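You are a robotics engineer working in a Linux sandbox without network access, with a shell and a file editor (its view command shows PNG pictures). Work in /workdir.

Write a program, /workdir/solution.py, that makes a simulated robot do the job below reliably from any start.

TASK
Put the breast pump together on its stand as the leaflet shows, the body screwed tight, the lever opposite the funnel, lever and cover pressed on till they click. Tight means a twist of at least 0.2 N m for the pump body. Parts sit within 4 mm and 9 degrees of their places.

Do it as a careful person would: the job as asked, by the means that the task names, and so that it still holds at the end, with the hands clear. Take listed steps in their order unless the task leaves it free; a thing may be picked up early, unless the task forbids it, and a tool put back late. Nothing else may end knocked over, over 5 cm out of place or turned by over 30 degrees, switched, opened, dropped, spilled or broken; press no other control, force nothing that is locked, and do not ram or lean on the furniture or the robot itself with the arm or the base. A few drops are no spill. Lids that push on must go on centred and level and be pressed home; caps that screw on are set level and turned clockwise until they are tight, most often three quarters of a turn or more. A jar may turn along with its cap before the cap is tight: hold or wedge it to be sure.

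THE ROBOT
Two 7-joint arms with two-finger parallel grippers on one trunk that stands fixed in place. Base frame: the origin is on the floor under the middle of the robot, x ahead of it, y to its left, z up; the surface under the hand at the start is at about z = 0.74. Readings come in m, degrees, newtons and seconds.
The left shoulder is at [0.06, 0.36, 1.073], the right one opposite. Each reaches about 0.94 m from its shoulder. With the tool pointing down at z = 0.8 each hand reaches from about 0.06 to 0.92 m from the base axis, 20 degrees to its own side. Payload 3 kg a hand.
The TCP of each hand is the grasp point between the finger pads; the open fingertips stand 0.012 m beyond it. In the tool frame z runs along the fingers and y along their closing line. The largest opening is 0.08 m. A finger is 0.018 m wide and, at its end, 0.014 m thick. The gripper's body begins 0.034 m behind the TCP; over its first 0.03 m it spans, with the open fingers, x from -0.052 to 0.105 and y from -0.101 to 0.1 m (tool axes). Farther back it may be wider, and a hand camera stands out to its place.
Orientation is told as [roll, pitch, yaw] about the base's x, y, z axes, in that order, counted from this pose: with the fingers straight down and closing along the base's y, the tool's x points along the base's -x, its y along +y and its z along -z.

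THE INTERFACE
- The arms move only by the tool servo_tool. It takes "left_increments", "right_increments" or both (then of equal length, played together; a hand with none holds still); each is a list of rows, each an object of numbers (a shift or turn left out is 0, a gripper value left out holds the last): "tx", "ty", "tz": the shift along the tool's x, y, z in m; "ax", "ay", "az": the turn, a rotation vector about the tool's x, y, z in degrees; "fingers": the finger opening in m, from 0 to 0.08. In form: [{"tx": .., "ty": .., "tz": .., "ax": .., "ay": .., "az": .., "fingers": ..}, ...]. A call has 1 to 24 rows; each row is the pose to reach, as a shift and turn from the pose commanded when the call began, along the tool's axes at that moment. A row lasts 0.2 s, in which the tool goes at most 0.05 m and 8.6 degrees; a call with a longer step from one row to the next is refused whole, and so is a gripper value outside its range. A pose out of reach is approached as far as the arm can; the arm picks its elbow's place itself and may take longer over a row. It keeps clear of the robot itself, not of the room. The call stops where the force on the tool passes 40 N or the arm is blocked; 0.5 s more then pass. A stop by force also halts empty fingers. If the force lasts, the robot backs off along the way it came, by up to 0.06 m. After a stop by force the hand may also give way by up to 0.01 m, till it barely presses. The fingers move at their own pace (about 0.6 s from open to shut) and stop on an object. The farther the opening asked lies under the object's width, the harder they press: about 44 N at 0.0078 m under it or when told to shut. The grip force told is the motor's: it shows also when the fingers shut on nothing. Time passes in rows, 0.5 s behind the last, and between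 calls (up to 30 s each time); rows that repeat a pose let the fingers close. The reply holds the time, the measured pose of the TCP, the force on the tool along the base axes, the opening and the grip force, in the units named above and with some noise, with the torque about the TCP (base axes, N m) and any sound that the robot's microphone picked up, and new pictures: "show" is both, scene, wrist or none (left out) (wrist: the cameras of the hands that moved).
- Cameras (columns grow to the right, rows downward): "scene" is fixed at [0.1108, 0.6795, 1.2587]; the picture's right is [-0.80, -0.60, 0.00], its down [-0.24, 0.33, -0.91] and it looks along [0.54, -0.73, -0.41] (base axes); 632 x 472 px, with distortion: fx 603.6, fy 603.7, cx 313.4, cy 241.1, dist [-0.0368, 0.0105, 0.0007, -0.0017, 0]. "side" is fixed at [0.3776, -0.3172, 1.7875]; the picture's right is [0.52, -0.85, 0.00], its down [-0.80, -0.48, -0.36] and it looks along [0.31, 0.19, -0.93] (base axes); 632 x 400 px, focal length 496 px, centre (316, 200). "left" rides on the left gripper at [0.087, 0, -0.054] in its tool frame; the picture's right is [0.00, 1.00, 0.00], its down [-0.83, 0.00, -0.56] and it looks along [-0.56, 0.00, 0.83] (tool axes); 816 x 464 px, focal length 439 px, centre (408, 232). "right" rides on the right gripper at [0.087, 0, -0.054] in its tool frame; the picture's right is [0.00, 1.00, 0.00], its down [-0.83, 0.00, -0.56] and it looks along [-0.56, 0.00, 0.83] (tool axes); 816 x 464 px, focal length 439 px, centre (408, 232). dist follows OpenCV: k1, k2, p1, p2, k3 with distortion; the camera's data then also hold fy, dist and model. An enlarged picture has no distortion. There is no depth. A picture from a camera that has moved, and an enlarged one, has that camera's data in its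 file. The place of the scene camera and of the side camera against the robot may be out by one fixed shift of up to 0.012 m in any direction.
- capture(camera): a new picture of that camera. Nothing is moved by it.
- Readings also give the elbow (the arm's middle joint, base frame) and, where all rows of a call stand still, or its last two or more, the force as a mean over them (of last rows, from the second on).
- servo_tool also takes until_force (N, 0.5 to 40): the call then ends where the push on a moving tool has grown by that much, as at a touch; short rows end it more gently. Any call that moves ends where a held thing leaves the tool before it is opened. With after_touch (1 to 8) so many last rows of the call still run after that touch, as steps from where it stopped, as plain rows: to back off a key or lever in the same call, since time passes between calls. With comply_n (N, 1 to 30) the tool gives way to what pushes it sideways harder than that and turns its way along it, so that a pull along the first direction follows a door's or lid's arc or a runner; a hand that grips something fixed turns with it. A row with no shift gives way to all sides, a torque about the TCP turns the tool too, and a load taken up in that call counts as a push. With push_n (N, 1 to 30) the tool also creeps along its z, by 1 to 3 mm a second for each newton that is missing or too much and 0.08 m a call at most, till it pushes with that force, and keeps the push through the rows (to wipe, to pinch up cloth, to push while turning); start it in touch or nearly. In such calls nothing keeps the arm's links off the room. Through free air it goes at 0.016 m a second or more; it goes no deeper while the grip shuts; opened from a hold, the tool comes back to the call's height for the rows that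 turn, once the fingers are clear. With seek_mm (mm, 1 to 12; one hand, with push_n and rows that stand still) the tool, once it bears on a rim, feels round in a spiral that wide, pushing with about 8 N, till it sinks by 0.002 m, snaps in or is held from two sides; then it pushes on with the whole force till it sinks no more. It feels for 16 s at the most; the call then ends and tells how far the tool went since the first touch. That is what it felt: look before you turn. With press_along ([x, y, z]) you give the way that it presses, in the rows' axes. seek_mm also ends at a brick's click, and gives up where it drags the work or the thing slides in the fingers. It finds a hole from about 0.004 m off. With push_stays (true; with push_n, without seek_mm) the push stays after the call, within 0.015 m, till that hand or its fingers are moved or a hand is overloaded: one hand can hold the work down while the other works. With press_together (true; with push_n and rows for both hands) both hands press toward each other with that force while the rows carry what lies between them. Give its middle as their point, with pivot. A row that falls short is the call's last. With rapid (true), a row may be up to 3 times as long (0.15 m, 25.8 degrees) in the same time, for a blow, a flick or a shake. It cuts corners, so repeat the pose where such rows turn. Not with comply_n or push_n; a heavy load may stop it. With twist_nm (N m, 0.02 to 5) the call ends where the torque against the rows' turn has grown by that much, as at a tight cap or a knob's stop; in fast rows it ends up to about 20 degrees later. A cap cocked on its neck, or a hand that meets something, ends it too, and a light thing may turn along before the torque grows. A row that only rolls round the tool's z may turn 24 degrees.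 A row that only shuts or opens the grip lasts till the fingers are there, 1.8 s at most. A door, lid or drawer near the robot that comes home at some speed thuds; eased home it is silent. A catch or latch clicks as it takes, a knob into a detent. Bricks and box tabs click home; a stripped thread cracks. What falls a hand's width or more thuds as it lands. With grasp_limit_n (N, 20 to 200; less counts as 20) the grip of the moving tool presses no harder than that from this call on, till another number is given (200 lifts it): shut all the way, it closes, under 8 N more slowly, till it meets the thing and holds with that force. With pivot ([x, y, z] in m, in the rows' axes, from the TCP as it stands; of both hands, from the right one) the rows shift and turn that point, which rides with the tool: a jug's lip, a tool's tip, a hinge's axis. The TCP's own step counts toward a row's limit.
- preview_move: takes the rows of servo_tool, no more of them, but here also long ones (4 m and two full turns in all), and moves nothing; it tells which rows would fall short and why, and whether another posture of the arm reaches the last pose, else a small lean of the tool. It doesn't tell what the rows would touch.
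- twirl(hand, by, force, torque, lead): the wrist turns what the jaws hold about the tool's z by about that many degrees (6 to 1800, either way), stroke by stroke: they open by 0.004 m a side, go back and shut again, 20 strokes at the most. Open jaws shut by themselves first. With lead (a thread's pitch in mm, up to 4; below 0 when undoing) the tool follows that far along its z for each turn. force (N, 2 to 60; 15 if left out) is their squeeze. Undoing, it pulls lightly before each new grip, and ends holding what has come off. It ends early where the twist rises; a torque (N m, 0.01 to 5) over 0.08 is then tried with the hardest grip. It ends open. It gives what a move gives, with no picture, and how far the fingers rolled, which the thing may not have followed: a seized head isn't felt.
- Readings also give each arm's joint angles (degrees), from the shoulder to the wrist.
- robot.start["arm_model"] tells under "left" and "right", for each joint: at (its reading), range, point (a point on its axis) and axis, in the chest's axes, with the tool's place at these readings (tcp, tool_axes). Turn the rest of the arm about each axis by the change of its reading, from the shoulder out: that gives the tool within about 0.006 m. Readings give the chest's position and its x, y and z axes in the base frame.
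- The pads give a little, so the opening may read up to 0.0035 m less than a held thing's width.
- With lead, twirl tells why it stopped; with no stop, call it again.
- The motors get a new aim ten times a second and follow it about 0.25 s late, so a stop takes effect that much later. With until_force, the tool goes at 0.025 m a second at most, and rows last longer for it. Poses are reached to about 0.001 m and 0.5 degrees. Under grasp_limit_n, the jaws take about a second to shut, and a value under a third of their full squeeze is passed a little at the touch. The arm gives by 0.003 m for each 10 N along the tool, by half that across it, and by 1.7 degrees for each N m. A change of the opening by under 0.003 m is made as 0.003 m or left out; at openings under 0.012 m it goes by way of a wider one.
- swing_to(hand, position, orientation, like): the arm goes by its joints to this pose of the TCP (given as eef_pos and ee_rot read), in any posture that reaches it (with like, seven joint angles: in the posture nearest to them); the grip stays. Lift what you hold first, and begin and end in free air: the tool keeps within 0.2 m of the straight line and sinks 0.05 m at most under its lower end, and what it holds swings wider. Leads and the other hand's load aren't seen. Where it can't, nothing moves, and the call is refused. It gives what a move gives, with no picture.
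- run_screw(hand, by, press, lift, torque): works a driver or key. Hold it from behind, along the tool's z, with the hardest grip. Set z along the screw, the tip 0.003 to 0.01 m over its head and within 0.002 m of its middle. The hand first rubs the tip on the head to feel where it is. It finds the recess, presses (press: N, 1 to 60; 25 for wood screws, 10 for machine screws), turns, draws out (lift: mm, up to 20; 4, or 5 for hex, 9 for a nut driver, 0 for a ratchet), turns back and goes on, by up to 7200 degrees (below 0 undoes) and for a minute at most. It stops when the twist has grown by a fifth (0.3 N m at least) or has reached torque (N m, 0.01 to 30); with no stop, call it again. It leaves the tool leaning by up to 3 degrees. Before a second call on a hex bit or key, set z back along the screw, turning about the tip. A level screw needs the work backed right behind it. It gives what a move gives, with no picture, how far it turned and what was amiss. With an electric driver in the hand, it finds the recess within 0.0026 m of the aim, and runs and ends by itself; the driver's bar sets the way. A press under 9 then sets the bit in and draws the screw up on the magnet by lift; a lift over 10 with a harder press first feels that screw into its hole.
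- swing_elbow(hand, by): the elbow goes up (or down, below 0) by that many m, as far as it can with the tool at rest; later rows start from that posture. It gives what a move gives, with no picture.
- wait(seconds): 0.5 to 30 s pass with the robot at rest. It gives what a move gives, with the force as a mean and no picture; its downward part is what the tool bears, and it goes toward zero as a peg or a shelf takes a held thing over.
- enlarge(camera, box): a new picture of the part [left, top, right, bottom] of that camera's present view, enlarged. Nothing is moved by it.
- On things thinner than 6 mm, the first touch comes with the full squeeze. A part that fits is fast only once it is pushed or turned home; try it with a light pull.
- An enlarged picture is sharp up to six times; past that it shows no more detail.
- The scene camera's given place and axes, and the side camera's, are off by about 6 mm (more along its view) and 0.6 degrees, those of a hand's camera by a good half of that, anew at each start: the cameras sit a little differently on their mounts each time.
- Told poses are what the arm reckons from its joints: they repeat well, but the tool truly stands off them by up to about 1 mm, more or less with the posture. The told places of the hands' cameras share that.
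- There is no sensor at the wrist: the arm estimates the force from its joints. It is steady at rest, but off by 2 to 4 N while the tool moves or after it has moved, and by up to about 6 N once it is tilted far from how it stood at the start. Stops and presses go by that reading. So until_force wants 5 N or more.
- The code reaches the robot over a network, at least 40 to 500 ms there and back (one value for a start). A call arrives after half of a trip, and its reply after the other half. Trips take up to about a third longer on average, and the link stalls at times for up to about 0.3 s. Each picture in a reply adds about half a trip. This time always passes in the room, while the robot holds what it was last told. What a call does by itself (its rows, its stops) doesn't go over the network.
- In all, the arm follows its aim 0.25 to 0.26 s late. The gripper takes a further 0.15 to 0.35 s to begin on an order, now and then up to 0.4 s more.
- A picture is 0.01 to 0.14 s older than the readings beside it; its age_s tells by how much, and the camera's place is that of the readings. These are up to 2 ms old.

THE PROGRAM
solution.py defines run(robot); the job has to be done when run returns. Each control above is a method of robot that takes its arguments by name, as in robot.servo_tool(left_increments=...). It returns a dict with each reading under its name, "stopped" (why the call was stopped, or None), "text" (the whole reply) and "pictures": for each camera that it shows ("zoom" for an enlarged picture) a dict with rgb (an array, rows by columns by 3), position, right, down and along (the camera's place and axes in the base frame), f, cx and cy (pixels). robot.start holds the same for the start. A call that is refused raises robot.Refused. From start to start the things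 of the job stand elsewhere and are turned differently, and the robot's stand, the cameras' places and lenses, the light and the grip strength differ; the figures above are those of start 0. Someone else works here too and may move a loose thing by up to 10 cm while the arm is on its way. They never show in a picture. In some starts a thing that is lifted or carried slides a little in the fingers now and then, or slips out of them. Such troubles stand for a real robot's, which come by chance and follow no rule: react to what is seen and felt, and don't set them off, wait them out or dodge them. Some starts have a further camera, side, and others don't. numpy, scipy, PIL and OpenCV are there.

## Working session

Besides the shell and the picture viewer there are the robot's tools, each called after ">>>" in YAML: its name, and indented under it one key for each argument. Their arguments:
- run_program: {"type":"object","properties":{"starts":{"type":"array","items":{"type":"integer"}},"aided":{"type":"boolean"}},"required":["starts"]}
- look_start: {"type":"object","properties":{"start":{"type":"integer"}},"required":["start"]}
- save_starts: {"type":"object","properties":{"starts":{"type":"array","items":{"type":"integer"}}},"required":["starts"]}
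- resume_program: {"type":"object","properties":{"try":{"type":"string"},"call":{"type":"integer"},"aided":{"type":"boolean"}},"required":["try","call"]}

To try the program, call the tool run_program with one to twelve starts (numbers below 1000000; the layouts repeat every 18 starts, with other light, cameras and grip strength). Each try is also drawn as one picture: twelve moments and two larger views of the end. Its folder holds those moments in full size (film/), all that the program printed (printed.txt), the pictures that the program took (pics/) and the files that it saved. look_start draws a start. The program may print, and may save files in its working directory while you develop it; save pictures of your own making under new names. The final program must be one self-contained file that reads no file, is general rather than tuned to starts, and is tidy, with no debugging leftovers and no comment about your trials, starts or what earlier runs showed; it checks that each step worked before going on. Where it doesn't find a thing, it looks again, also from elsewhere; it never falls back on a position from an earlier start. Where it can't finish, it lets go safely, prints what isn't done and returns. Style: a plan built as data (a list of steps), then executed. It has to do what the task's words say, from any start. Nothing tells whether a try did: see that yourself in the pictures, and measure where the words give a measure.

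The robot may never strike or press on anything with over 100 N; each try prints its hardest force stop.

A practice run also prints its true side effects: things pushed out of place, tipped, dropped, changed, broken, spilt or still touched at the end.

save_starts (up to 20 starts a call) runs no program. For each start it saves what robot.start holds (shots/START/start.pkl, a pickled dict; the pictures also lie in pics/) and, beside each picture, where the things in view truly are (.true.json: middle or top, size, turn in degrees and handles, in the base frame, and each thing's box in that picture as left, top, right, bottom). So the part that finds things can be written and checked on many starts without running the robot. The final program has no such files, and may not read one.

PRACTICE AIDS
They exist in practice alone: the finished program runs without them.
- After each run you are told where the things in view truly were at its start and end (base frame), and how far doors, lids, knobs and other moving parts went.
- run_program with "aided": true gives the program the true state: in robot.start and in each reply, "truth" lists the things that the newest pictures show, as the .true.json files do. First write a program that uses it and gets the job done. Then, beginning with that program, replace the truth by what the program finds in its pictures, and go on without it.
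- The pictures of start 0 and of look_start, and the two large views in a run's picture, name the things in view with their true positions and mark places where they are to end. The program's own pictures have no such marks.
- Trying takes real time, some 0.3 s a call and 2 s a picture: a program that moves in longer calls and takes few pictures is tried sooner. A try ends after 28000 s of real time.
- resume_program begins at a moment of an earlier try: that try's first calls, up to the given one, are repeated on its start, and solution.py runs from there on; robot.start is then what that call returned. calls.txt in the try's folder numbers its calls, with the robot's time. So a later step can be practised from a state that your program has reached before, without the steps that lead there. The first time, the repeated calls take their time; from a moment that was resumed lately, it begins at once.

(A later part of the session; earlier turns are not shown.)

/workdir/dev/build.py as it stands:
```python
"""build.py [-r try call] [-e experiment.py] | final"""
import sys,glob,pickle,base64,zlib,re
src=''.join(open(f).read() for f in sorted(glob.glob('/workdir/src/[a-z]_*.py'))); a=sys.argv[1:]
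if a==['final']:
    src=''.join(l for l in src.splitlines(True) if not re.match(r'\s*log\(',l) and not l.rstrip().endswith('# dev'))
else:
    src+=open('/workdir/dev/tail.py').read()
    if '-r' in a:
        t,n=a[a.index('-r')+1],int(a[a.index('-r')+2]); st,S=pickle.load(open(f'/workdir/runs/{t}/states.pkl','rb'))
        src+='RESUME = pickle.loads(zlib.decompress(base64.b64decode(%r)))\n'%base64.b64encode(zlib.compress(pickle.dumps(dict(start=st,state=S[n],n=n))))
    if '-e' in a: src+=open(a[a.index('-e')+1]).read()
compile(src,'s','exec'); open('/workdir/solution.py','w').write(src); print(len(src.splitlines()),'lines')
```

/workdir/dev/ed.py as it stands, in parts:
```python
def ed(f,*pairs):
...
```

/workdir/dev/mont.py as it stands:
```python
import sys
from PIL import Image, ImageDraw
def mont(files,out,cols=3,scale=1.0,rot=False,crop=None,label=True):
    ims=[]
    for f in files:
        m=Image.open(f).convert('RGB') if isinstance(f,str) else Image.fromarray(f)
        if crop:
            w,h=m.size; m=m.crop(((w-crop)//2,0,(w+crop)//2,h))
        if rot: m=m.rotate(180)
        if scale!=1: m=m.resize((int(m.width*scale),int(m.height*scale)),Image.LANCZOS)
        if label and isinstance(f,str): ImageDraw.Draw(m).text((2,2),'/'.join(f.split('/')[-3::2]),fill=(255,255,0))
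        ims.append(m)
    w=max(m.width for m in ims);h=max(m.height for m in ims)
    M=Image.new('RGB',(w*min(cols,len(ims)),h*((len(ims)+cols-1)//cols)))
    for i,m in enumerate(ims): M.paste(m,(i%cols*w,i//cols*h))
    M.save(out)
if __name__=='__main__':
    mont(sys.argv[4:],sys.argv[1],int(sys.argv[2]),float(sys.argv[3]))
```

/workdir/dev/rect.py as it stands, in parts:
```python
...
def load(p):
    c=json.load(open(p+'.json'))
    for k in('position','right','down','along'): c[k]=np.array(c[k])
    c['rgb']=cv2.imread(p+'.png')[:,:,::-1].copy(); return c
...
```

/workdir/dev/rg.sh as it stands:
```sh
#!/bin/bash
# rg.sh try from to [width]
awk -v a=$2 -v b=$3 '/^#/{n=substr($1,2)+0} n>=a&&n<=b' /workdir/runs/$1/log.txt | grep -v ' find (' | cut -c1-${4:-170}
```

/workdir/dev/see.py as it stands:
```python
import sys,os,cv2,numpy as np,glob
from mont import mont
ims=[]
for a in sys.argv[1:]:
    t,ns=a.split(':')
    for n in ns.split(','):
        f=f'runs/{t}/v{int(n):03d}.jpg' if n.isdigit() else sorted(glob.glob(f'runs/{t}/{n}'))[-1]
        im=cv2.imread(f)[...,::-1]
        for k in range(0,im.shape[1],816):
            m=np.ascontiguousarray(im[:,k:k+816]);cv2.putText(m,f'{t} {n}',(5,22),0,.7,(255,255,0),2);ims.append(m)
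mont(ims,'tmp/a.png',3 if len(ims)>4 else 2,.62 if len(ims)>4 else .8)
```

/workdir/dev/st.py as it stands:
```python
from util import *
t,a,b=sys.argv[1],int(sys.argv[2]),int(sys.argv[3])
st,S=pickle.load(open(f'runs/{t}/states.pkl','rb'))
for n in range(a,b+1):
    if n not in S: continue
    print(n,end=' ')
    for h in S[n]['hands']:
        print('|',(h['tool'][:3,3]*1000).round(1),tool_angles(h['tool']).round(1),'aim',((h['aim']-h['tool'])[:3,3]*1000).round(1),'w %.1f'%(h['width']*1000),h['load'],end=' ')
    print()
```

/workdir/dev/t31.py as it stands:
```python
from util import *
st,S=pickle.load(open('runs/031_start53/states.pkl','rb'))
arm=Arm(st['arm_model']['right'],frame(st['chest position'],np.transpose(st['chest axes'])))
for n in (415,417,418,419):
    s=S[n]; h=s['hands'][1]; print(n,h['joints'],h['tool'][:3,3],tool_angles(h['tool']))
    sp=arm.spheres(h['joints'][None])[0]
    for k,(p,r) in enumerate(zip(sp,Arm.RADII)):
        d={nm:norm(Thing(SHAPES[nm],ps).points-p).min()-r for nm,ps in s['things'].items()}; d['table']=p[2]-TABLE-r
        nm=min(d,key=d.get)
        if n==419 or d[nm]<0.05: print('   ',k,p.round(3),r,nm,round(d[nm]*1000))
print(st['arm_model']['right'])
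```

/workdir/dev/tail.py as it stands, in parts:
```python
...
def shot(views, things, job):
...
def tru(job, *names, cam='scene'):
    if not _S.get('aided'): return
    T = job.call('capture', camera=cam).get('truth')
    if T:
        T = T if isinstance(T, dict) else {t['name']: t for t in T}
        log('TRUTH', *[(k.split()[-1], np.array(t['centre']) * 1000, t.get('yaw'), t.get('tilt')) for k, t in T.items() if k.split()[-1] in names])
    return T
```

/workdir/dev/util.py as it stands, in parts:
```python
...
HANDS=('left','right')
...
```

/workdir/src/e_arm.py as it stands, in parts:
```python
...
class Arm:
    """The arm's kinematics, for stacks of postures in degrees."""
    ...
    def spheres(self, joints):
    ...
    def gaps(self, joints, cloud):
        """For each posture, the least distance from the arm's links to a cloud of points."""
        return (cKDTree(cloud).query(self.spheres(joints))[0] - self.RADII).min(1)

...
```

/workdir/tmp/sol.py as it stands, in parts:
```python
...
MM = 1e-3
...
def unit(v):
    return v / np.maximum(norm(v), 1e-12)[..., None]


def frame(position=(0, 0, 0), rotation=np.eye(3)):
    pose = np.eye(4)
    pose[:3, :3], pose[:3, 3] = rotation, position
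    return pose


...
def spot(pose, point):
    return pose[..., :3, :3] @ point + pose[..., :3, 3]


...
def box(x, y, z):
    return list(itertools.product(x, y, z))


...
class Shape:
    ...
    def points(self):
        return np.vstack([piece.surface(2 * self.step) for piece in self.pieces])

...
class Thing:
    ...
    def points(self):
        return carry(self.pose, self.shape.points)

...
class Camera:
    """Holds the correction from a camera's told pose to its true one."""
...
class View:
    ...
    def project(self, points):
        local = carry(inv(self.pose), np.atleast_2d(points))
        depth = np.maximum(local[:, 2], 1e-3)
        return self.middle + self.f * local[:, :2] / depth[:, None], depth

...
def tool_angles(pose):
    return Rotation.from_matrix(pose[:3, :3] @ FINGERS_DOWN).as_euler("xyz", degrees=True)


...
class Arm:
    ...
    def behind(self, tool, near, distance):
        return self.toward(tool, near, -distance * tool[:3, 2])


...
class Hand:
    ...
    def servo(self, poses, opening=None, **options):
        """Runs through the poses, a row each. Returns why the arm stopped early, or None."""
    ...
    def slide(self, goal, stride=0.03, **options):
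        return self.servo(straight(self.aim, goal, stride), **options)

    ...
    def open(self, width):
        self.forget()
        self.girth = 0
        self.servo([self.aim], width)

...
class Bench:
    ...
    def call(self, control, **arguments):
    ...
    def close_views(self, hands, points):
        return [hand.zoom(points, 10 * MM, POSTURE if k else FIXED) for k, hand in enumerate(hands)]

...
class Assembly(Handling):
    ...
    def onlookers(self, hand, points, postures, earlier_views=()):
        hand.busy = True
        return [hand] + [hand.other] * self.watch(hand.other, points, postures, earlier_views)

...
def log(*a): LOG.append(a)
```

View /workdir/runs/031_start53/film.png

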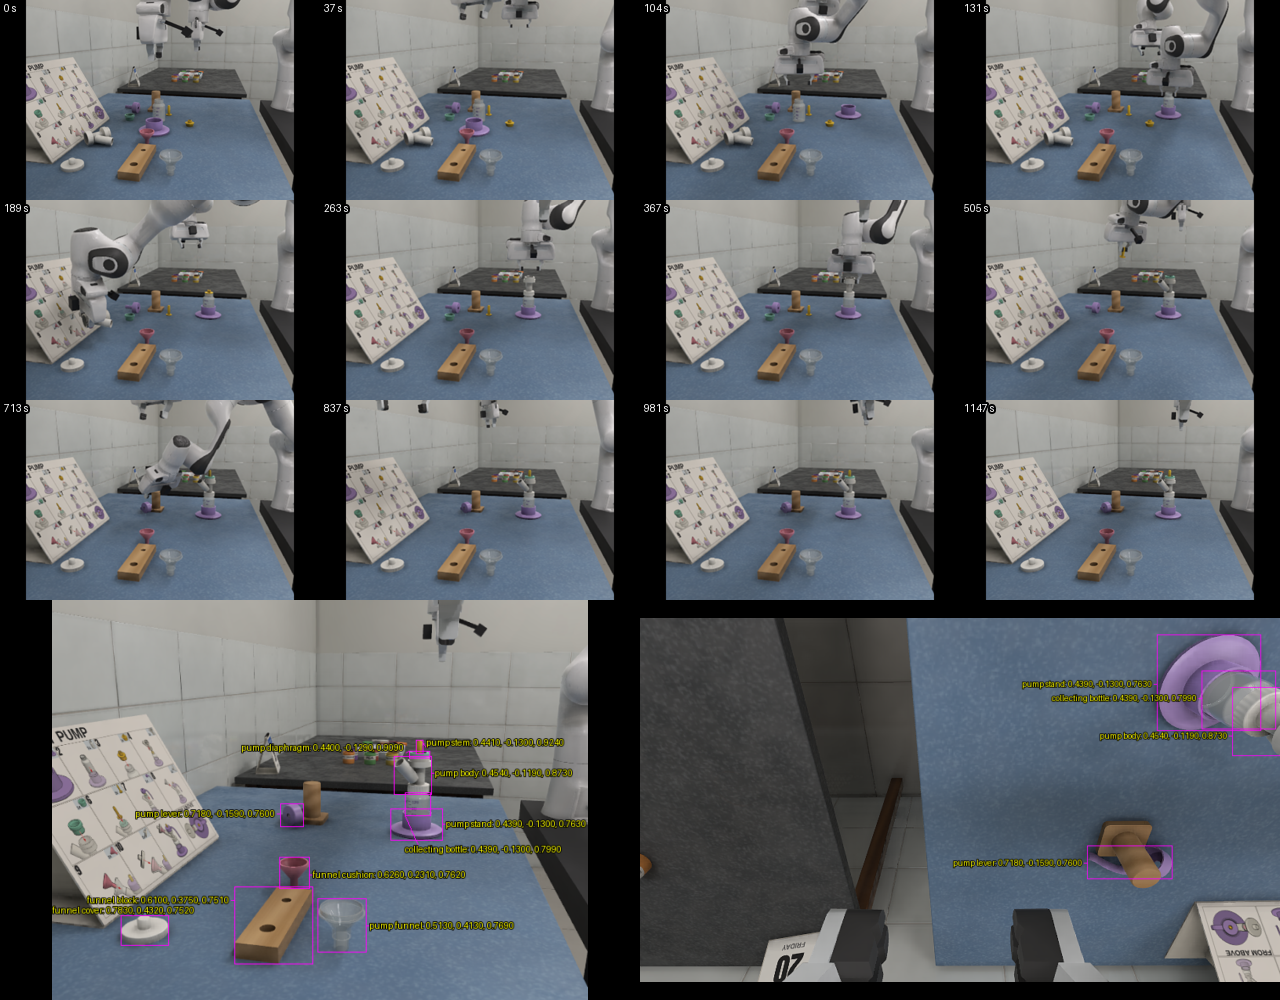

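```bash
cd /workdir && cat dev/ed.py && cat > dev/e_.py <<'E'
from ed import ed
ed('e', '''    RADII = np.array([125, 90] + [70] * 2 + [65] * 4 + [58] * 3 + [52] * 2) * MM
''','''    # The forearm bends aside toward the wrist: spheres by their distance from the wrist, offset and radius, in mm.
    FOREARM = np.array([(320, 0, 65), (260, 0, 62), (200, 25, 60), (140, 72, 45), (70, 88, 45), (0, 80, 55), (0, 40, 55),
                        (0, 0, 55)]) * MM
    RADII = np.r_[0.125, 0.09, 0.07, 0.065, 0.065, FOREARM[:, 2], 0.052, 0.052, 0.052]
''',
('''        forearm = axes[:, 4] * ((elbow''','''    def gaps('''),
'''        forearm = unit(axes[:, 4] * ((elbow - wrist) * axes[:, 4]).sum(1, keepdims=True))
        return np.stack([shoulder, (shoulder + bend) / 2, bend, elbow - 0.05 * axes[:, 3], elbow + 0.05 * axes[:, 3]]
                        + [wrist + along * forearm + aside * axes[:, 5] for along, aside, _ in self.FOREARM]
                        + [spot(tools, -back * Z) for back in (0.16, 0.2, 0.24)], 1)

''')
E
cd dev && python3 e_.py; cd .. && sed -n 20,62p src/e_arm.py; ls shots | head -30 | tr '\n' ' '
cat > dev/t32.py <<'E'
from util import *
ims=[]
for s in (0,3):
  st=pickle.load(open(f'shots/{s}/start.pkl','rb'))
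  for cam in ('scene','side'):
    if cam not in st['pictures']: continue
    v=View(st['pictures'][cam],Camera()); im=np.ascontiguousarray(v.picture['rgb'])
    for h in HANDS:
        arm=Arm(st['arm_model'][h],frame(st['chest position'],np.transpose(st['chest axes'])))
        sp=arm.spheres(np.array(st[h+'_joint angles'])[None])[0]; px,d=v.project(sp)
        for p,z,r in zip(px,d,Arm.RADII):
            if z>.1: cv2.circle(im,tuple(p.astype(int).tolist()),int(r*v.f/z),(255,0,0),1)
    ims.append(cv2.copyMakeBorder(im,0,472-im.shape[0],0,0,0))
while len(ims)%2: ims.append(ims[0]*0)
cv2.imwrite('tmp/a.png',np.vstack([np.hstack(ims[k:k+2]) for k in range(0,len(ims),2)])[...,::-1])
E
rm -f tmp/a.png; python3 dev/t32.py; python3 dev/t31.py | head -30
```

```text
def ed(f,*pairs):
    import glob
    f=glob.glob('/workdir/src/'+f+'_*.py')[0] if len(f)==1 else f
    s=open(f).read()
    for a,b in zip(pairs[::2],pairs[1::2]):
        if isinstance(a,tuple):
            i=s.index(a[0]); j=s.index(a[1],i) if a[1] else len(s); s=s[:i]+b+s[j:]
        else:
            assert s.count(a)==1,(s.count(a),a); s=s.replace(a,b)
    open(f,'w').write(s)
class Arm:
    """The arm's kinematics, for stacks of postures in degrees."""
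    # The forearm bends aside toward the wrist: spheres by their distance from the wrist, offset and radius, in mm.
    FOREARM = np.array([(320, 0, 65), (260, 0, 62), (200, 25, 60), (140, 72, 45), (70, 88, 45), (0, 80, 55), (0, 40, 55),
                        (0, 0, 55)]) * MM
    RADII = np.r_[0.125, 0.09, 0.07, 0.065, 0.065, FOREARM[:, 2], 0.052, 0.052, 0.052]

    def __init__(self, model, chest):
        self.at = np.array(model["at"], float)
        self.low, self.high = np.array(model["range"], float).T + [[6], [-6]]
        self.low[3] = max(self.low[3], 40)
        self.points, self.axes = carry(chest, np.array(model["point"])), unit(np.array(model["axis"]) @ chest[:3, :3].T)
        self.tool = chest @ frame(model["tcp"], Rotation.from_matrix(np.transpose(model["tool_axes"])).as_matrix())
        self.roll = np.sign(self.axes[6] @ self.tool[:3, 2])

    def chain(self, joints):
        pose = np.tile(np.eye(4), (len(joints), 1, 1))
        points, axes = [], []
        for point, axis, change in zip(self.points, self.axes, (joints - self.at).T * DEG):
            points.append(spot(pose, point))
            axes.append(pose[:, :3, :3] @ axis)
            spin = np.zeros((4, 4))
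            spin[:3] = np.c_[np.cross(np.eye(3), axis), np.cross(point, axis)]
            pose = pose @ (np.eye(4) + np.multiply.outer(np.sin(change), spin)
                           + np.multiply.outer(1 - np.cos(change), spin @ spin))
        return np.stack(points, 1), np.stack(axes, 1), pose @ self.tool

    def tools(self, joints):
        return self.chain(joints)[2]

    def roll_room(self, joints, way):
        """How many degrees the wrist can still roll: way is 1 for clockwise, as seen along the tool, or -1."""
        return self.high[6] - joints[..., 6] if way * self.roll > 0 else joints[..., 6] - self.low[6]

    def spheres(self, joints):
        points, axes, tools = self.chain(joints)
        shoulder, bend, elbow, wrist = (points[:, k] for k in (0, 2, 3, 5))
        forearm = unit(axes[:, 4] * ((elbow - wrist) * axes[:, 4]).sum(1, keepdims=True))
        return np.stack([shoulder, (shoulder + bend) / 2, bend, elbow - 0.05 * axes[:, 3], elbow + 0.05 * axes[:, 3]]
                        + [wrist + along * forearm + aside * axes[:, 5] for along, aside, _ in self.FOREARM]
                        + [spot(tools, -back * Z) for back in (0.16, 0.2, 0.24)], 1)

    def gaps(self, joints, cloud):
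0 1 10 11 12 13 14 15 16 17 2 3 4 5 6 7 8 9 415 [ 33.1  36.7  -4.2 104.4 -54.1  37.7 -70. ] [ 0.67 -0.08  0.84] [  1.2  35.1 144. ]
    10 [ 0.48 -0.07  0.99] 0.055 stem 27
417 [ 33.1  36.7  -4.2 104.4 -54.1  37.7 -70. ] [ 0.67 -0.08  0.84] [  1.2  35.1 144. ]
    10 [ 0.48 -0.07  0.99] 0.055 stem 27
418 [ 31.9  41.2  -5.2 101.6 -55.4  35.3 -69.4] [ 0.69 -0.09  0.81] [  1.2  35.1 144. ]
    9 [ 0.45 -0.1   1.01] 0.045 stem 25
    10 [ 0.5  -0.08  0.96] 0.055 body 2
    11 [ 0.53 -0.09  0.98] 0.055 body 35
419 [ 30.9  44.1  -5.5  98.4 -55.4  34.1 -69.8] [ 0.7  -0.09  0.8 ] [  0.1  35.1 143.4]
    0 [ 0.06 -0.36  1.07] 0.125 table 208
    1 [ 0.15 -0.3   1.19] 0.09 stem 316
    2 [ 0.25 -0.25  1.3 ] 0.07 stem 345
    3 [ 0.33 -0.27  1.25] 0.065 stem 281
    4 [ 0.28 -0.18  1.24] 0.065 stem 269
    5 [ 0.4  -0.18  1.24] 0.065 stem 236
    6 [ 0.43 -0.16  1.2 ] 0.062 stem 187
    7 [ 0.44 -0.14  1.13] 0.06 stem 127
    8 [ 0.44 -0.12  1.06] 0.045 stem 69
    9 [ 0.47 -0.1   1.  ] 0.045 stem 17
    10 [ 0.51 -0.09  0.95] 0.055 body -1
    11 [ 0.55 -0.1   0.97] 0.055 body 34
    12 [ 0.58 -0.1   0.99] 0.055 body 71
    13 [ 0.63 -0.04  0.93] 0.052 body 105
    14 [ 0.61 -0.02  0.97] 0.052 body 107
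    15 [ 0.59 -0.01  1.  ] 0.052 body 118
{'at': [18.54, -8.82, 5.97, 133.78, 1.1, 55.0, 23.56], 'range': [[-164.0, 164.0], [-99.0, 99.0], [-164.0, 164.0], [6.0, 174.0], [-164.0, 164.0], [-33.0, 179.0], [-209.0, 119.0]], 'point': [[0.06, -0.36, 0.0], [0.06, -0.36, 0.0], [0.0141, -0.3754, 0.3123], [0.0882, -0.3415, 0.3248], [0.4187, -0.194, 0.1721], [0.4187, -0.194, 0.1721], [0.4992, -0.1585, 0.0651]], 'axis': [[0.0, 0.0, 1.0], [-0.318, 0.9481, 0.0], [-0.1453, -0.0487, 0.9882], [-0.4137, 0.9103, -0.0159], [0.7494, 0.3305, -0.5737], [-0.4037, 0.9149, -0.0003], [0.0, -0.0003, -1.0]], 'slides': [False, False, False, False, False, False, False], 'tcp': [0.4992, -0.1585, -0.0349], 'tool_axes': [[-1.0, -0.0044, 0.0], [-0.0044, 1.0, -0.0003], [0.0, -0.0003, -1.0]]}
```

View /workdir/tmp/a.png

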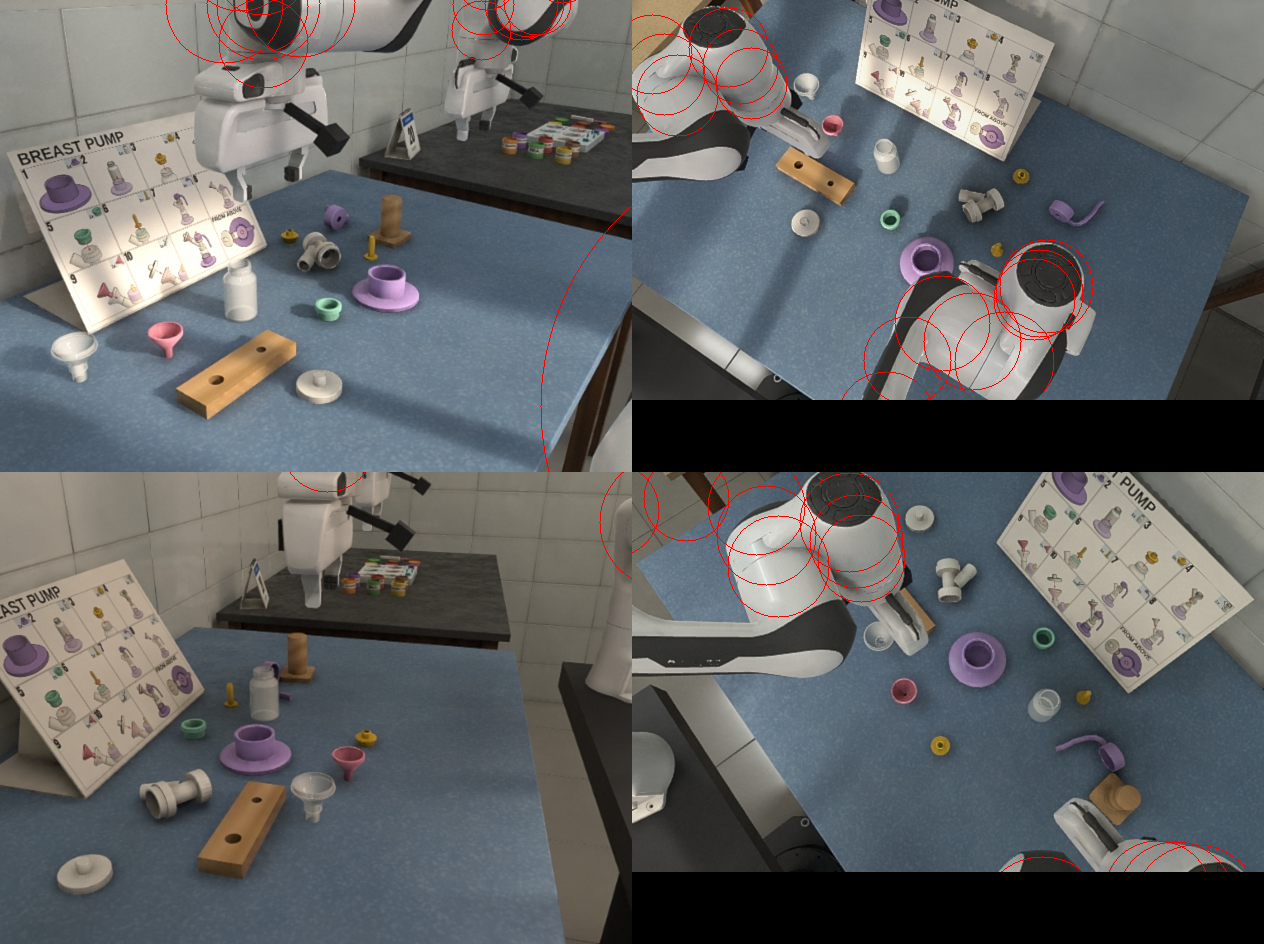

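```bash
cd /workdir && cat > dev/e_.py <<'E'
from ed import ed
ed('e', '''    # The forearm bends aside toward the wrist: spheres by their distance from the wrist, offset and radius, in mm.
''','''    # The forearm bows toward the robot's middle: spheres by their distance from the wrist, offset and radius, in mm.
''',
'''        return np.stack([shoulder, (shoulder''','''        inward = -np.sign(self.points[0, 1]) * axes[:, 5]
        return np.stack([shoulder, (shoulder''',
"aside * axes[:, 5] for along","aside * inward for along")
E
cd dev && python3 e_.py; cd ..; rm -f tmp/a.png; python3 dev/t32.py; dev/rg.sh 031_start50 425 470 200; sed -n 450,463p runs/031_start50/calls.txt; python3 dev/st.py 031_start50 452 462; cat dev/x4.py
```

```text
#430 616s in hand 0.734 [-0.56 -0.59 -0.06] [-0.22 -0.2 -0.45] v430.jpg
#433 622s grip 50.2 51 [0.18 -0.06 0] 36
#438 625s in hand 0.776 [-1.7 0.3 -0.4] [0.73 0.53 -0.11] v438.jpg
#443 647s watch right 0.637 [0.51 -0.29 1.08] [-0.1 -20.8 60]
#448 652s in hand 0.646 [0.35 0.61 0.59] [0.79 0.57 -0.05] v448.jpg
#448 652s measure (0.71) pump [-0.04 -0.38 -0.17] [0.22 0.05 -0.41] 0.0603 hold [0.01 -0.64 -0.86] v448.jpg
#448 652s line up [-0.5 -0.8 -11.5] [-0.68 -0.87 -0.52]
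#451 654s in hand 0.67 [0.17 0.27 -0.21] [-0.04 -0.08 -0.11] v451.jpg
#451 654s measure (0.703) pump [-0.07 -0.05 -0.23] [-0.03 -0 -0.03] 0.0526 hold [0.09 -0.31 0.04] v451.jpg
#451 654s line up [-0.11 0.43 0.32] [0 0.35 -0]
#453 659s push 1.3 0 give 0.761 [-0.3 -1.7 1.3] 49.9
#454 660s push 5.71 0.4 give 3.36 [-0.3 -1.2 5.7] 49.9
#455 662s push 10.8 0.599 give 6.16 [-0.2 -0.4 10.8] 49.9
#456 663s push 15.4 0.699 give 9.06 [-1.2 -0.2 15.4] 49.9
#457 664s TEXT servo_tool heard: snap
#457 664s push 19.1 1.5 give 11.3 [-2.9 2 19.1] 49.9
#457 664s pushed 1 [-0.22 0.57 0.33]
#461 669s watch right 0.372 [0.53 -0.36 1.1] [-0.1 -20.8 75]
#465 672s lost 0.207 v465.jpg
#465 672s SETBACK the pump isn't where it was
#466 679s TEXT servo_tool heard: thud
450 654.0 s enlarge
451 655.4 s servo_tool
452 658.6 s servo_tool
453 660.1 s servo_tool
454 661.5 s servo_tool
455 662.9 s servo_tool
456 664.4 s servo_tool
457 665.8 s servo_tool
458 667.0 s servo_tool
459 668.2 s servo_tool
460 669.2 s servo_tool
461 670.6 s servo_tool
462 671.5 s servo_tool
463 671.6 s enlarge
452 | [ 582.4 -148.3  967. ] [  -0.1    1.9 -152.5] aim [-0.5  0.7  0.5] w 50.2 ['lever'] | [ 505.2 -291.9 1080. ] [ -0.3 -20.6  60. ] aim [ 0.2 -0.1  0.2] w 80.0 [] 
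453 | [ 581.8 -148.2  918.2] [   0.3    1.7 -152.5] aim [ 0.   0.5 -0.8] w 49.9 ['lever'] | [ 505.2 -291.8 1080. ] [ -0.3 -20.6  60. ] aim [ 0.2 -0.2  0.2] w 80.0 [] 
454 | [ 581.9 -148.4  917.8] [   0.4    1.5 -152.5] aim [-0.1  0.7 -3.4] w 49.9 ['lever'] | [ 505.1 -291.8 1080.1] [ -0.3 -20.6  60.1] aim [ 0.3 -0.2  0.1] w 80.0 [] 
455 | [ 582.4 -148.5  917.6] [   0.4    1.5 -152.5] aim [-0.6  0.8 -6.2] w 49.9 ['lever'] | [ 505.1 -291.7 1080.1] [ -0.3 -20.6  60.1] aim [ 0.3 -0.3  0.1] w 80.0 [] 
456 | [ 582.5 -148.6  917.5] [   0.5    1.5 -152.5] aim [-0.7  0.9 -9.1] w 49.9 ['lever'] | [ 504.9 -291.7 1080.2] [ -0.3 -20.7  60.1] aim [ 0.5 -0.3  0. ] w 80.0 [] 
457 | [ 582.2 -148.8  916.7] [   0.5    1.6 -152.5] aim [ -0.4   1.1 -11.3] w 49.9 ['lever'] | [ 504.8 -291.6 1080.3] [ -0.3 -20.7  60.1] aim [ 0.6 -0.4 -0.1] w 80.0 [] 
458 | [ 582.1 -149.   916.8] [   0.4    1.7 -152.5] aim [ 0.1  0.2 -0.1] w 49.9 [] | [ 505.2 -291.8 1080. ] [ -0.3 -20.6  60. ] aim [ 0.2 -0.2  0.2] w 80.0 [] 
459 | [ 582.  -149.   916.6] [   0.3    1.7 -152.5] aim [0.2 0.2 0.1] w 60.1 [] | [ 505.3 -291.8 1080. ] [ -0.3 -20.6  60. ] aim [ 0.1 -0.2  0.2] w 80.0 [] 
460 | [ 581.9 -148.7  936.2] [   0.3    1.7 -152.5] aim [-0.3 -0.2  0.5] w 60.1 [] | [ 505.3 -291.9 1080. ] [ -0.3 -20.6  60. ] aim [ 0.1 -0.1  0.2] w 80.0 [] 
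461 | [ 580.4 -149.5  991.4] [   0.3    1.7 -152.5] aim [-0.4  0.3  0.3] w 60.1 [] | [ 505.4 -291.9 1079.9] [ -0.3 -20.6  60. ] aim [-0.  -0.1  0.3] w 80.0 [] 
462 | [ 580.2 -149.6  991.2] [   0.3    1.7 -152.5] aim [-0.2  0.4  0.5] w 60.1 [] | [ 525.5 -362.2 1098.2] [  0.1 -20.8  75.2] aim [-0.1 -0.3  0.6] w 80.0 [] 
def EXPERIMENT(robot):
    job = Assembly(robot); h = job.holder(); o = h.other
    N = ('bottle', 'body', 'lever')
    def see(tag):
        log(tag, h.tool[:3, 3] * 1000, tool_angles(h.tool), h.width * 1000, h.force, h.torque); tru(job, *N)
    see('start')
    job.stroke(h, 10, step=3); see('free turn')
    job.stroke(h, -10, step=3); see('back')
    h.busy = True
    job.brace(o, AROUND, h.joints); see('braced')
    for k in range(4):
        job.stroke(h, 15, step=3, twist_nm=0.4); see('turn')
    for k in range(12):
        goal = frame(1.5 * MM * Z) @ h.aim
        h.servo([goal] * 3); see('pull')
```

View /workdir/tmp/a.png

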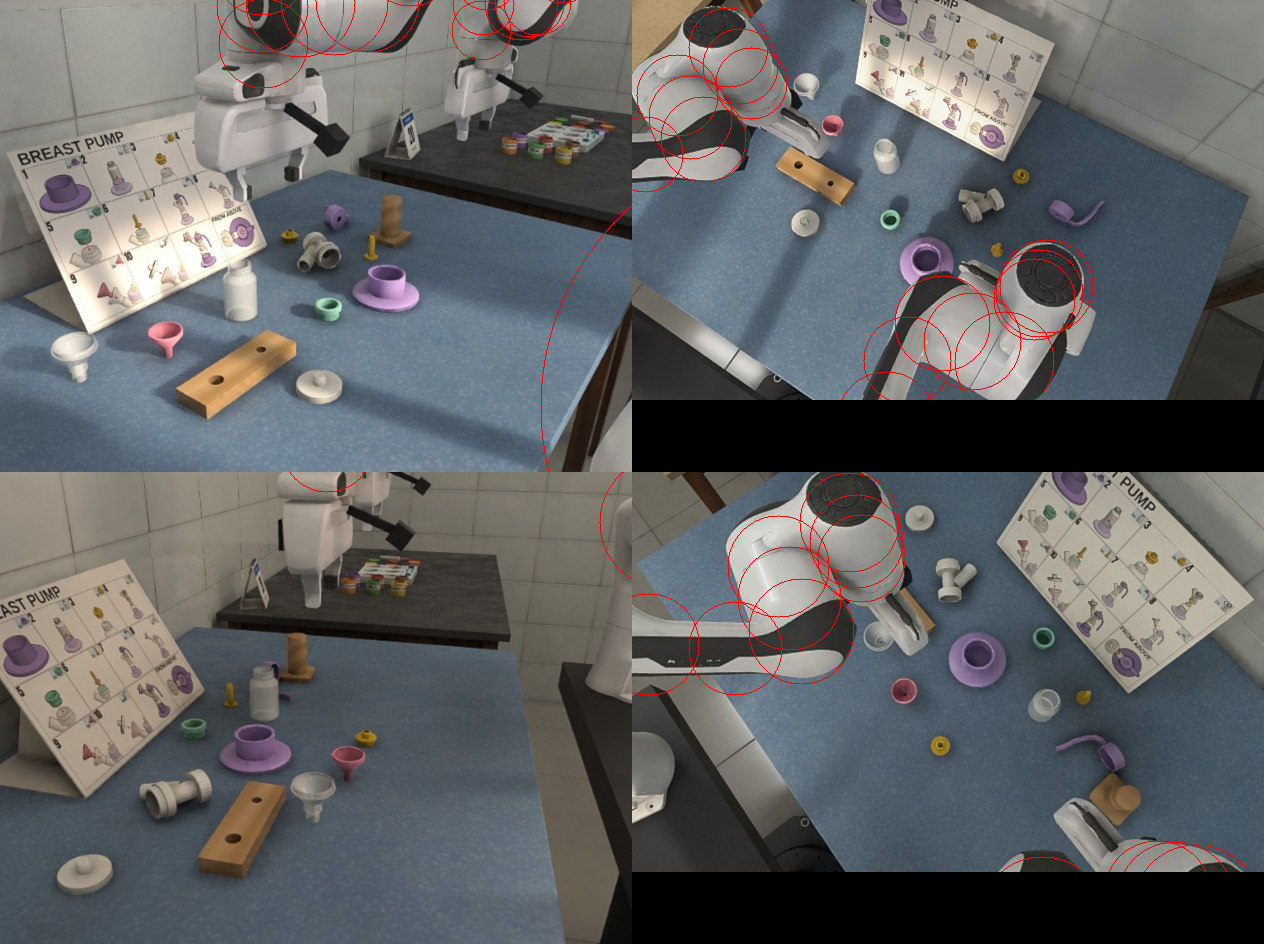

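```bash
cd /workdir && cat > dev/x5.py <<'E'
def EXPERIMENT(robot):
    job = Assembly(robot); h, o = job.hands; lever = job.things['lever']
    def see(tag, dz=0):
        log(tag, h.tool[:3, 3] * 1000, tool_angles(h.tool), h.width * 1000, h.force, h.torque); tru(job, 'bottle', 'body', 'lever')
        pts = h.tool[:3, 3] + 0.04 * np.array(box((-1, 1), (-1, 1), (-.6, .6)))
        shot(job.close_views([h, o], pts), [], job)
    see('open')
    h.slide(frame(0.02 * Z) @ h.aim, 0.01); see('up20')
    h.servo([h.aim], 0.066); see('66')
    h.servo([h.aim], 0.072); see('72')
    h.servo([h.aim], 0.08); see('80')
E
python3 dev/build.py -r 031_start50 459 -e dev/x5.py
```

```text
2218 lines
```

>>> resume_program:
  try: "031_start50"
  call: 459
  aided: true

```text
start 50: the program ran to its end; ended at 671 s after 20 calls; force stops 0; side effects: none; picture: runs/035_start50/film.png
truly, at the start (base frame, m): pump stand middle [0.748, -0.083, 0.763], turned 104.0 degrees; collecting bottle middle [0.58, -0.013, 0.787], turned -83.0 degrees; pump valve middle [0.792, 0.046, 0.752], turned -7.0 degrees; pump diaphragm middle [0.453, 0.004, 0.752], turned 3.0 degrees; pump stem middle [0.452, -0.138, 0.763], turned -9.0 degrees; pump funnel middle [0.455, 0.379, 0.769], turned 1.0 degrees; funnel cushion middle [0.412, 0.131, 0.762], turned -56.0 degrees; pump body middle [0.617, 0.114, 0.76], turned 30.0 degrees; pump lever middle [0.881, -0.259, 0.761], turned 166.0 degrees; funnel cover middle [0.758, 0.294, 0.752], turned -48.0 degrees; lever post middle [0.69, -0.27, 0.787], turned -90.0 degrees; funnel block middle [0.61, 0.275, 0.751], turned -90.0 degrees; leaflet middle [0.95, 0.117, 0.873], turned -93.0 degrees
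truly, at the end (base frame, m): pump stand middle [0.581, -0.149, 0.763], turned 96.0 degrees; collecting bottle middle [0.581, -0.149, 0.799], turned 93.0 degrees; pump valve middle [0.582, -0.149, 0.846], turned 133.0 degrees; pump diaphragm middle [0.581, -0.148, 0.909], turned -29.0 degrees; pump stem middle [0.581, -0.149, 0.924], turned -44.0 degrees; pump funnel middle [0.455, 0.379, 0.769], turned 1.0 degrees; funnel cushion middle [0.412, 0.131, 0.762], turned -56.0 degrees; pump body middle [0.581, -0.131, 0.873], turned -90.0 degrees; pump lever middle [0.576, -0.169, 0.878], turned -105.0 degrees; funnel cover middle [0.758, 0.294, 0.752], turned -48.0 degrees; lever post middle [0.69, -0.27, 0.787], turned -90.0 degrees
```

```bash
cd /workdir && cat runs/035_start50/log.txt | cut -c1-220; ls runs/035_start50 | tr '\n' ' '; rm -f tmp/a.png; python3 dev/see.py 035_start50:463,467 031_start50:465
```

```text
#460 664s open [581.7 -148.7 936.3] [0.4 1.5 -152.7] 60.1 [-1.32 -0.79 0.05] [0.21 -0.04 -0.05]
#461 664s TRUTH (bottle [581 -149 799] 93 0) (body [581 -131 873] -90 0) (lever [576 -169 878] -105 0)
#464 666s up20 [581.4 -148.9 956.4] [0.5 1.5 -152.7] 60.1 [-0.9 -0.2 -1.1] [-0.06 -0.08 -0.06]
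#465 666s TRUTH (bottle [581 -149 799] 93 0) (body [581 -131 873] -90 0) (lever [576 -169 878] -105 0)
#468 667s 66 [581.3 -149 956.7] [0.4 1.5 -152.7] 66 [-1.29 -0.31 -0.34] [0 -0.07 -0.01]
#469 667s TRUTH (bottle [581 -149 799] 93 0) (body [581 -131 873] -90 0) (lever [576 -169 878] -105 0)
#472 669s 72 [581.3 -149 956.7] [0.4 1.5 -152.7] 72.2 [-1.24 -0.33 -0.34] [0.04 -0.08 -0.04]
#473 669s TRUTH (bottle [581 -149 799] 93 0) (body [581 -131 873] -90 0) (lever [576 -169 878] -105 0)
#476 671s 80 [581.3 -149 956.7] [0.4 1.5 -152.7] 80 [-1.21 -0.35 -0.36] [0.02 -0.05 -0.01]
#477 671s TRUTH (bottle [581 -149 799] 93 0) (body [581 -131 873] -90 0) (lever [576 -169 878] -105 0)
#479 671s END real 627 cpu 1.02
calls.txt film film.png log.txt pics printed.txt solution.py states.pkl v463.jpg v467.jpg v471.jpg v475.jpg v479.jpg 
```

View /workdir/tmp/a.png

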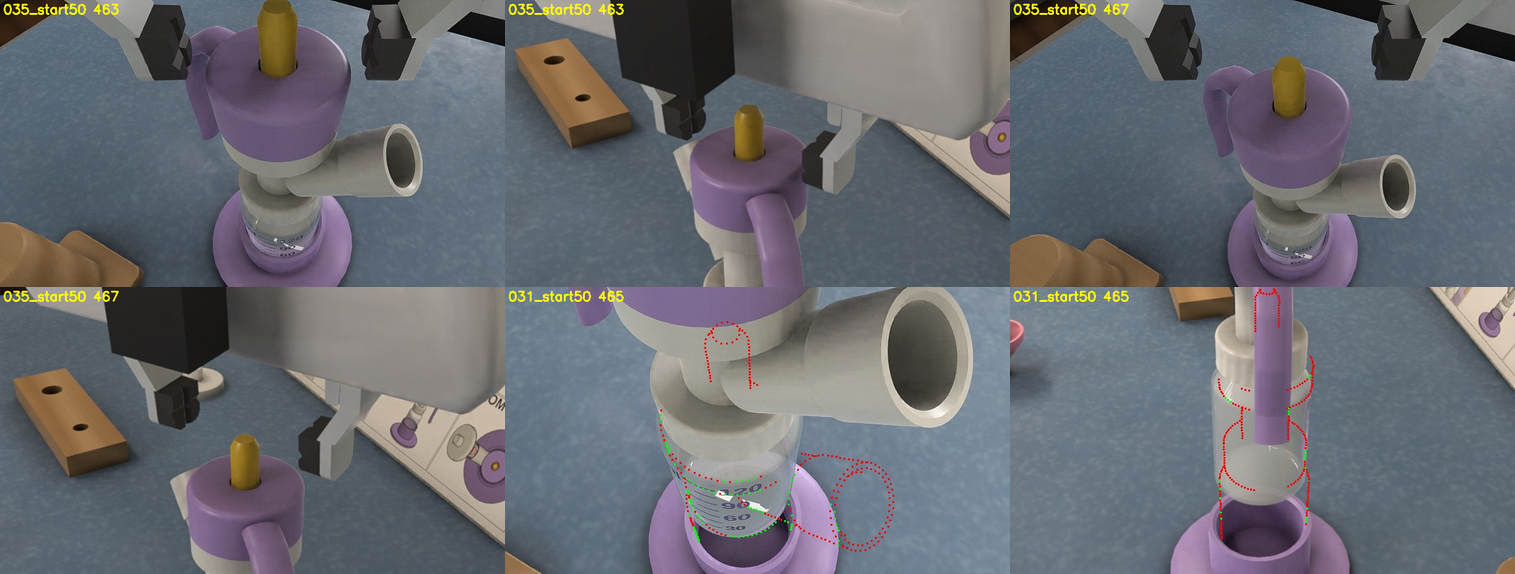

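```bash
cd /workdir && cat > dev/x5.py <<'E'
def EXPERIMENT(robot):
    job = Assembly(robot); h, o = job.hands; lever = job.things['lever']
    def see(tag, dz=0):
        log(tag, h.tool[:3, 3] * 1000, h.width * 1000, h.force, h.torque); tru(job, 'bottle', 'body', 'lever')
    h.slide(h.arm.behind(h.aim, h.joints, 0.055)[0]); see('up')
    job.onlookers(h, lever.points, h.joints[None]); see('watch')
    for k in range(6):
        job.call('wait', seconds=0.5); see('wait')
E
python3 dev/build.py -r 031_start50 460 -e dev/x5.py; grep -v ' find (' runs/031_start50/log.txt | grep "survey" | tail -8 | cut -c1-500 | head -4;  dev/rg.sh 031_start50 465 480 200; python3 dev/st.py 031_start50 463 468
```

```text
2215 lines
#90 121s survey leaflet(950 118 873 0) block(609 276 751 0) stand(652 -104 764 0) post(689 -269 787 0) cover(757 294 752 0) stem(451 -138 763 0) body(616 115 760 89) cushion(412 132 762 0) valve(791 46 752 0) lever(879 -258 760 93) diaphragm(452 5 752 0) funnel(455 380 770 0) bottle(580 -13 787 0) (([-0 0 -0] [0.04 0.09 -0.01]) ([-0 -0 -0] [-0.1 -0.1 -0.05]))
#507 730s survey leaflet(950 117 873 0) block(609 276 751 0) stand(580 -148 763 0) post(689 -270 787 0) bottle(580 -148 800 0) cover(757 295 752 0) cushion(412 132 762 0) funnel(455 380 770 0) lever(404 -39 760 91) (([-0 0 -0] [0.04 0.09 -0.01]) ([-0 -0 -0] [-0.1 -0.1 -0.05]))
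#558 823s survey leaflet(950 117 873 0) block(610 276 751 0) stand(579 -148 763 0) post(689 -269 787 0) bottle(579 -148 800 0) cover(757 294 752 0) cushion(412 132 762 0) funnel(455 380 770 0) lever(402 -39 760 91) (([-0 0 -0] [0.04 0.09 -0.01]) ([-0 -0 -0] [-0.1 -0.1 -0.05]))
#609 916s survey leaflet(950 117 873 0) block(609 276 751 0) stand(579 -148 763 0) post(689 -269 787 0) bottle(580 -148 800 1) cover(757 294 752 0) cushion(412 132 762 0) funnel(455 380 770 0) lever(401 -39 760 91) (([-0 0 -0] [0.04 0.09 -0.01]) ([-0 -0 -0] [-0.1 -0.1 -0.05]))
#465 672s lost 0.207 v465.jpg
#465 672s SETBACK the pump isn't where it was
#466 679s TEXT servo_tool heard: thud
463 | [ 580.3 -149.5  991.3] [   0.3    1.7 -152.5] aim [-0.3  0.3  0.4] w 60.1 [] | [ 525.6 -361.8 1098.3] [ -0.  -20.8  75. ] aim [-0.2 -0.7  0.5] w 80.0 [] 
464 | [ 580.3 -149.5  991.3] [   0.3    1.7 -152.5] aim [-0.3  0.3  0.4] w 60.1 [] | [ 525.6 -361.8 1098.3] [ -0.  -20.8  75. ] aim [-0.2 -0.7  0.5] w 80.0 [] 
465 | [ 580.3 -149.5  991.3] [   0.3    1.7 -152.5] aim [-0.3  0.3  0.4] w 60.1 [] | [ 525.6 -361.8 1098.3] [ -0.  -20.8  75. ] aim [-0.2 -0.7  0.5] w 80.0 [] 
466 | [ 580.3 -149.5  991.6] [   0.4    1.7 -152.5] aim [ 0.  -0.  -0.3] w 60.1 [] | [ 525.6 -361.8 1098.3] [ -0.  -20.8  75. ] aim [-0.2 -0.7  0.5] w 80.0 [] 
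467 | [ 580.1 -150.1 1012. ] [   0.4    1.7 -152.5] aim [-0.4  0.4 -0.7] w 60.1 [] | [ 525.5 -361.8 1098.3] [ -0.  -20.8  75. ] aim [-0.1 -0.7  0.5] w 80.0 [] 
468 | [ 578.6 -150.2 1051.5] [   0.4    1.7 -152.5] aim [-0.   0.2 -0.2] w 60.1 [] | [ 525.5 -361.8 1098.2] [ -0.  -20.8  75. ] aim [-0.1 -0.7  0.6] w 80.0 [] 
```

>>> resume_program:
  try: "031_start50"
  call: 459
  aided: true

```text
start 50: the program ran to its end; ended at 675 s after 18 calls; force stops 0; side effects: none; picture: runs/036_start50/film.png
truly, at the start (base frame, m): pump stand middle [0.748, -0.083, 0.763], turned 104.0 degrees; collecting bottle middle [0.58, -0.013, 0.787], turned -83.0 degrees; pump valve middle [0.792, 0.046, 0.752], turned -7.0 degrees; pump diaphragm middle [0.453, 0.004, 0.752], turned 3.0 degrees; pump stem middle [0.452, -0.138, 0.763], turned -9.0 degrees; pump funnel middle [0.455, 0.379, 0.769], turned 1.0 degrees; funnel cushion middle [0.412, 0.131, 0.762], turned -56.0 degrees; pump body middle [0.617, 0.114, 0.76], turned 30.0 degrees; pump lever middle [0.881, -0.259, 0.761], turned 166.0 degrees; funnel cover middle [0.758, 0.294, 0.752], turned -48.0 degrees; lever post middle [0.69, -0.27, 0.787], turned -90.0 degrees; funnel block middle [0.61, 0.275, 0.751], turned -90.0 degrees; leaflet middle [0.95, 0.117, 0.873], turned -93.0 degrees
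truly, at the end (base frame, m): pump stand middle [0.581, -0.149, 0.763], turned 96.0 degrees; collecting bottle middle [0.581, -0.149, 0.799], turned 93.0 degrees; pump stem middle [0.581, -0.149, 0.924], turned -44.0 degrees; pump funnel middle [0.455, 0.379, 0.769], turned 1.0 degrees; funnel cushion middle [0.412, 0.131, 0.762], turned -56.0 degrees; pump body middle [0.581, -0.131, 0.873], turned -90.0 degrees; pump lever middle [0.576, -0.169, 0.878], turned -105.0 degrees; funnel cover middle [0.758, 0.294, 0.752], turned -48.0 degrees; lever post middle [0.69, -0.27, 0.787], turned -90.0 degrees
```

```bash
cd /workdir && cat runs/036_start50/log.txt | cut -c1-220
```

```text
#462 665s up [580.3 -149.4 992.1] 60.1 [-1.9 0.1 -1.6] [0.06 -0.03 -0.04]
#463 665s TRUTH (bottle [581 -149 799] 93 0) (body [581 -131 873] -90 0) (lever [576 -169 878] -105 0)
#463 665s watch right 0.371 [0.53 -0.36 1.1] [-0.1 -20.8 75]
#465 667s watch [580.3 -149.4 991.9] 60.1 [-1.7 0.8 -0.5] [0.08 -0.04 0.03]
#466 667s TRUTH (bottle [581 -149 799] 93 0) (body [581 -131 873] -90 0) (lever [576 -169 878] -105 0)
#467 668s wait [580.3 -149.4 991.9] 60.1 [-1.6 0.8 -0.5] [0.06 -0.03 0.04]
#468 668s TRUTH (bottle [581 -149 799] 93 0) (body [581 -131 873] -90 0) (lever [576 -169 878] -105 0)
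#469 670s wait [580.3 -149.5 991.9] 60.1 [-1.6 0.8 -0.5] [0.07 -0.03 0.03]
#470 670s TRUTH (bottle [581 -149 799] 93 0) (body [581 -131 873] -90 0) (lever [576 -169 878] -105 0)
#471 671s wait [580.3 -149.4 991.9] 60.1 [-1.6 0.8 -0.5] [0.08 -0.02 0.02]
#472 671s TRUTH (bottle [581 -149 799] 93 0) (body [581 -131 873] -90 0) (lever [576 -169 878] -105 0)
#473 672s wait [580.3 -149.5 991.9] 60.1 [-1.6 0.8 -0.5] [0.06 -0.04 0.04]
#474 672s TRUTH (bottle [581 -149 799] 93 0) (body [581 -131 873] -90 0) (lever [576 -169 878] -105 0)
#475 674s wait [580.3 -149.5 991.9] 60.1 [-1.6 0.8 -0.5] [0.08 -0.01 0]
#476 674s TRUTH (bottle [581 -149 799] 93 0) (body [581 -131 873] -90 0) (lever [576 -169 878] -105 0)
#477 675s wait [580.3 -149.5 991.9] 60.1 [-1.6 0.8 -0.5] [0.06 -0.03 0.03]
#478 675s TRUTH (bottle [581 -149 799] 93 0) (body [581 -131 873] -90 0) (lever [576 -169 878] -105 0)
#478 675s END real 10 cpu 0.623
```

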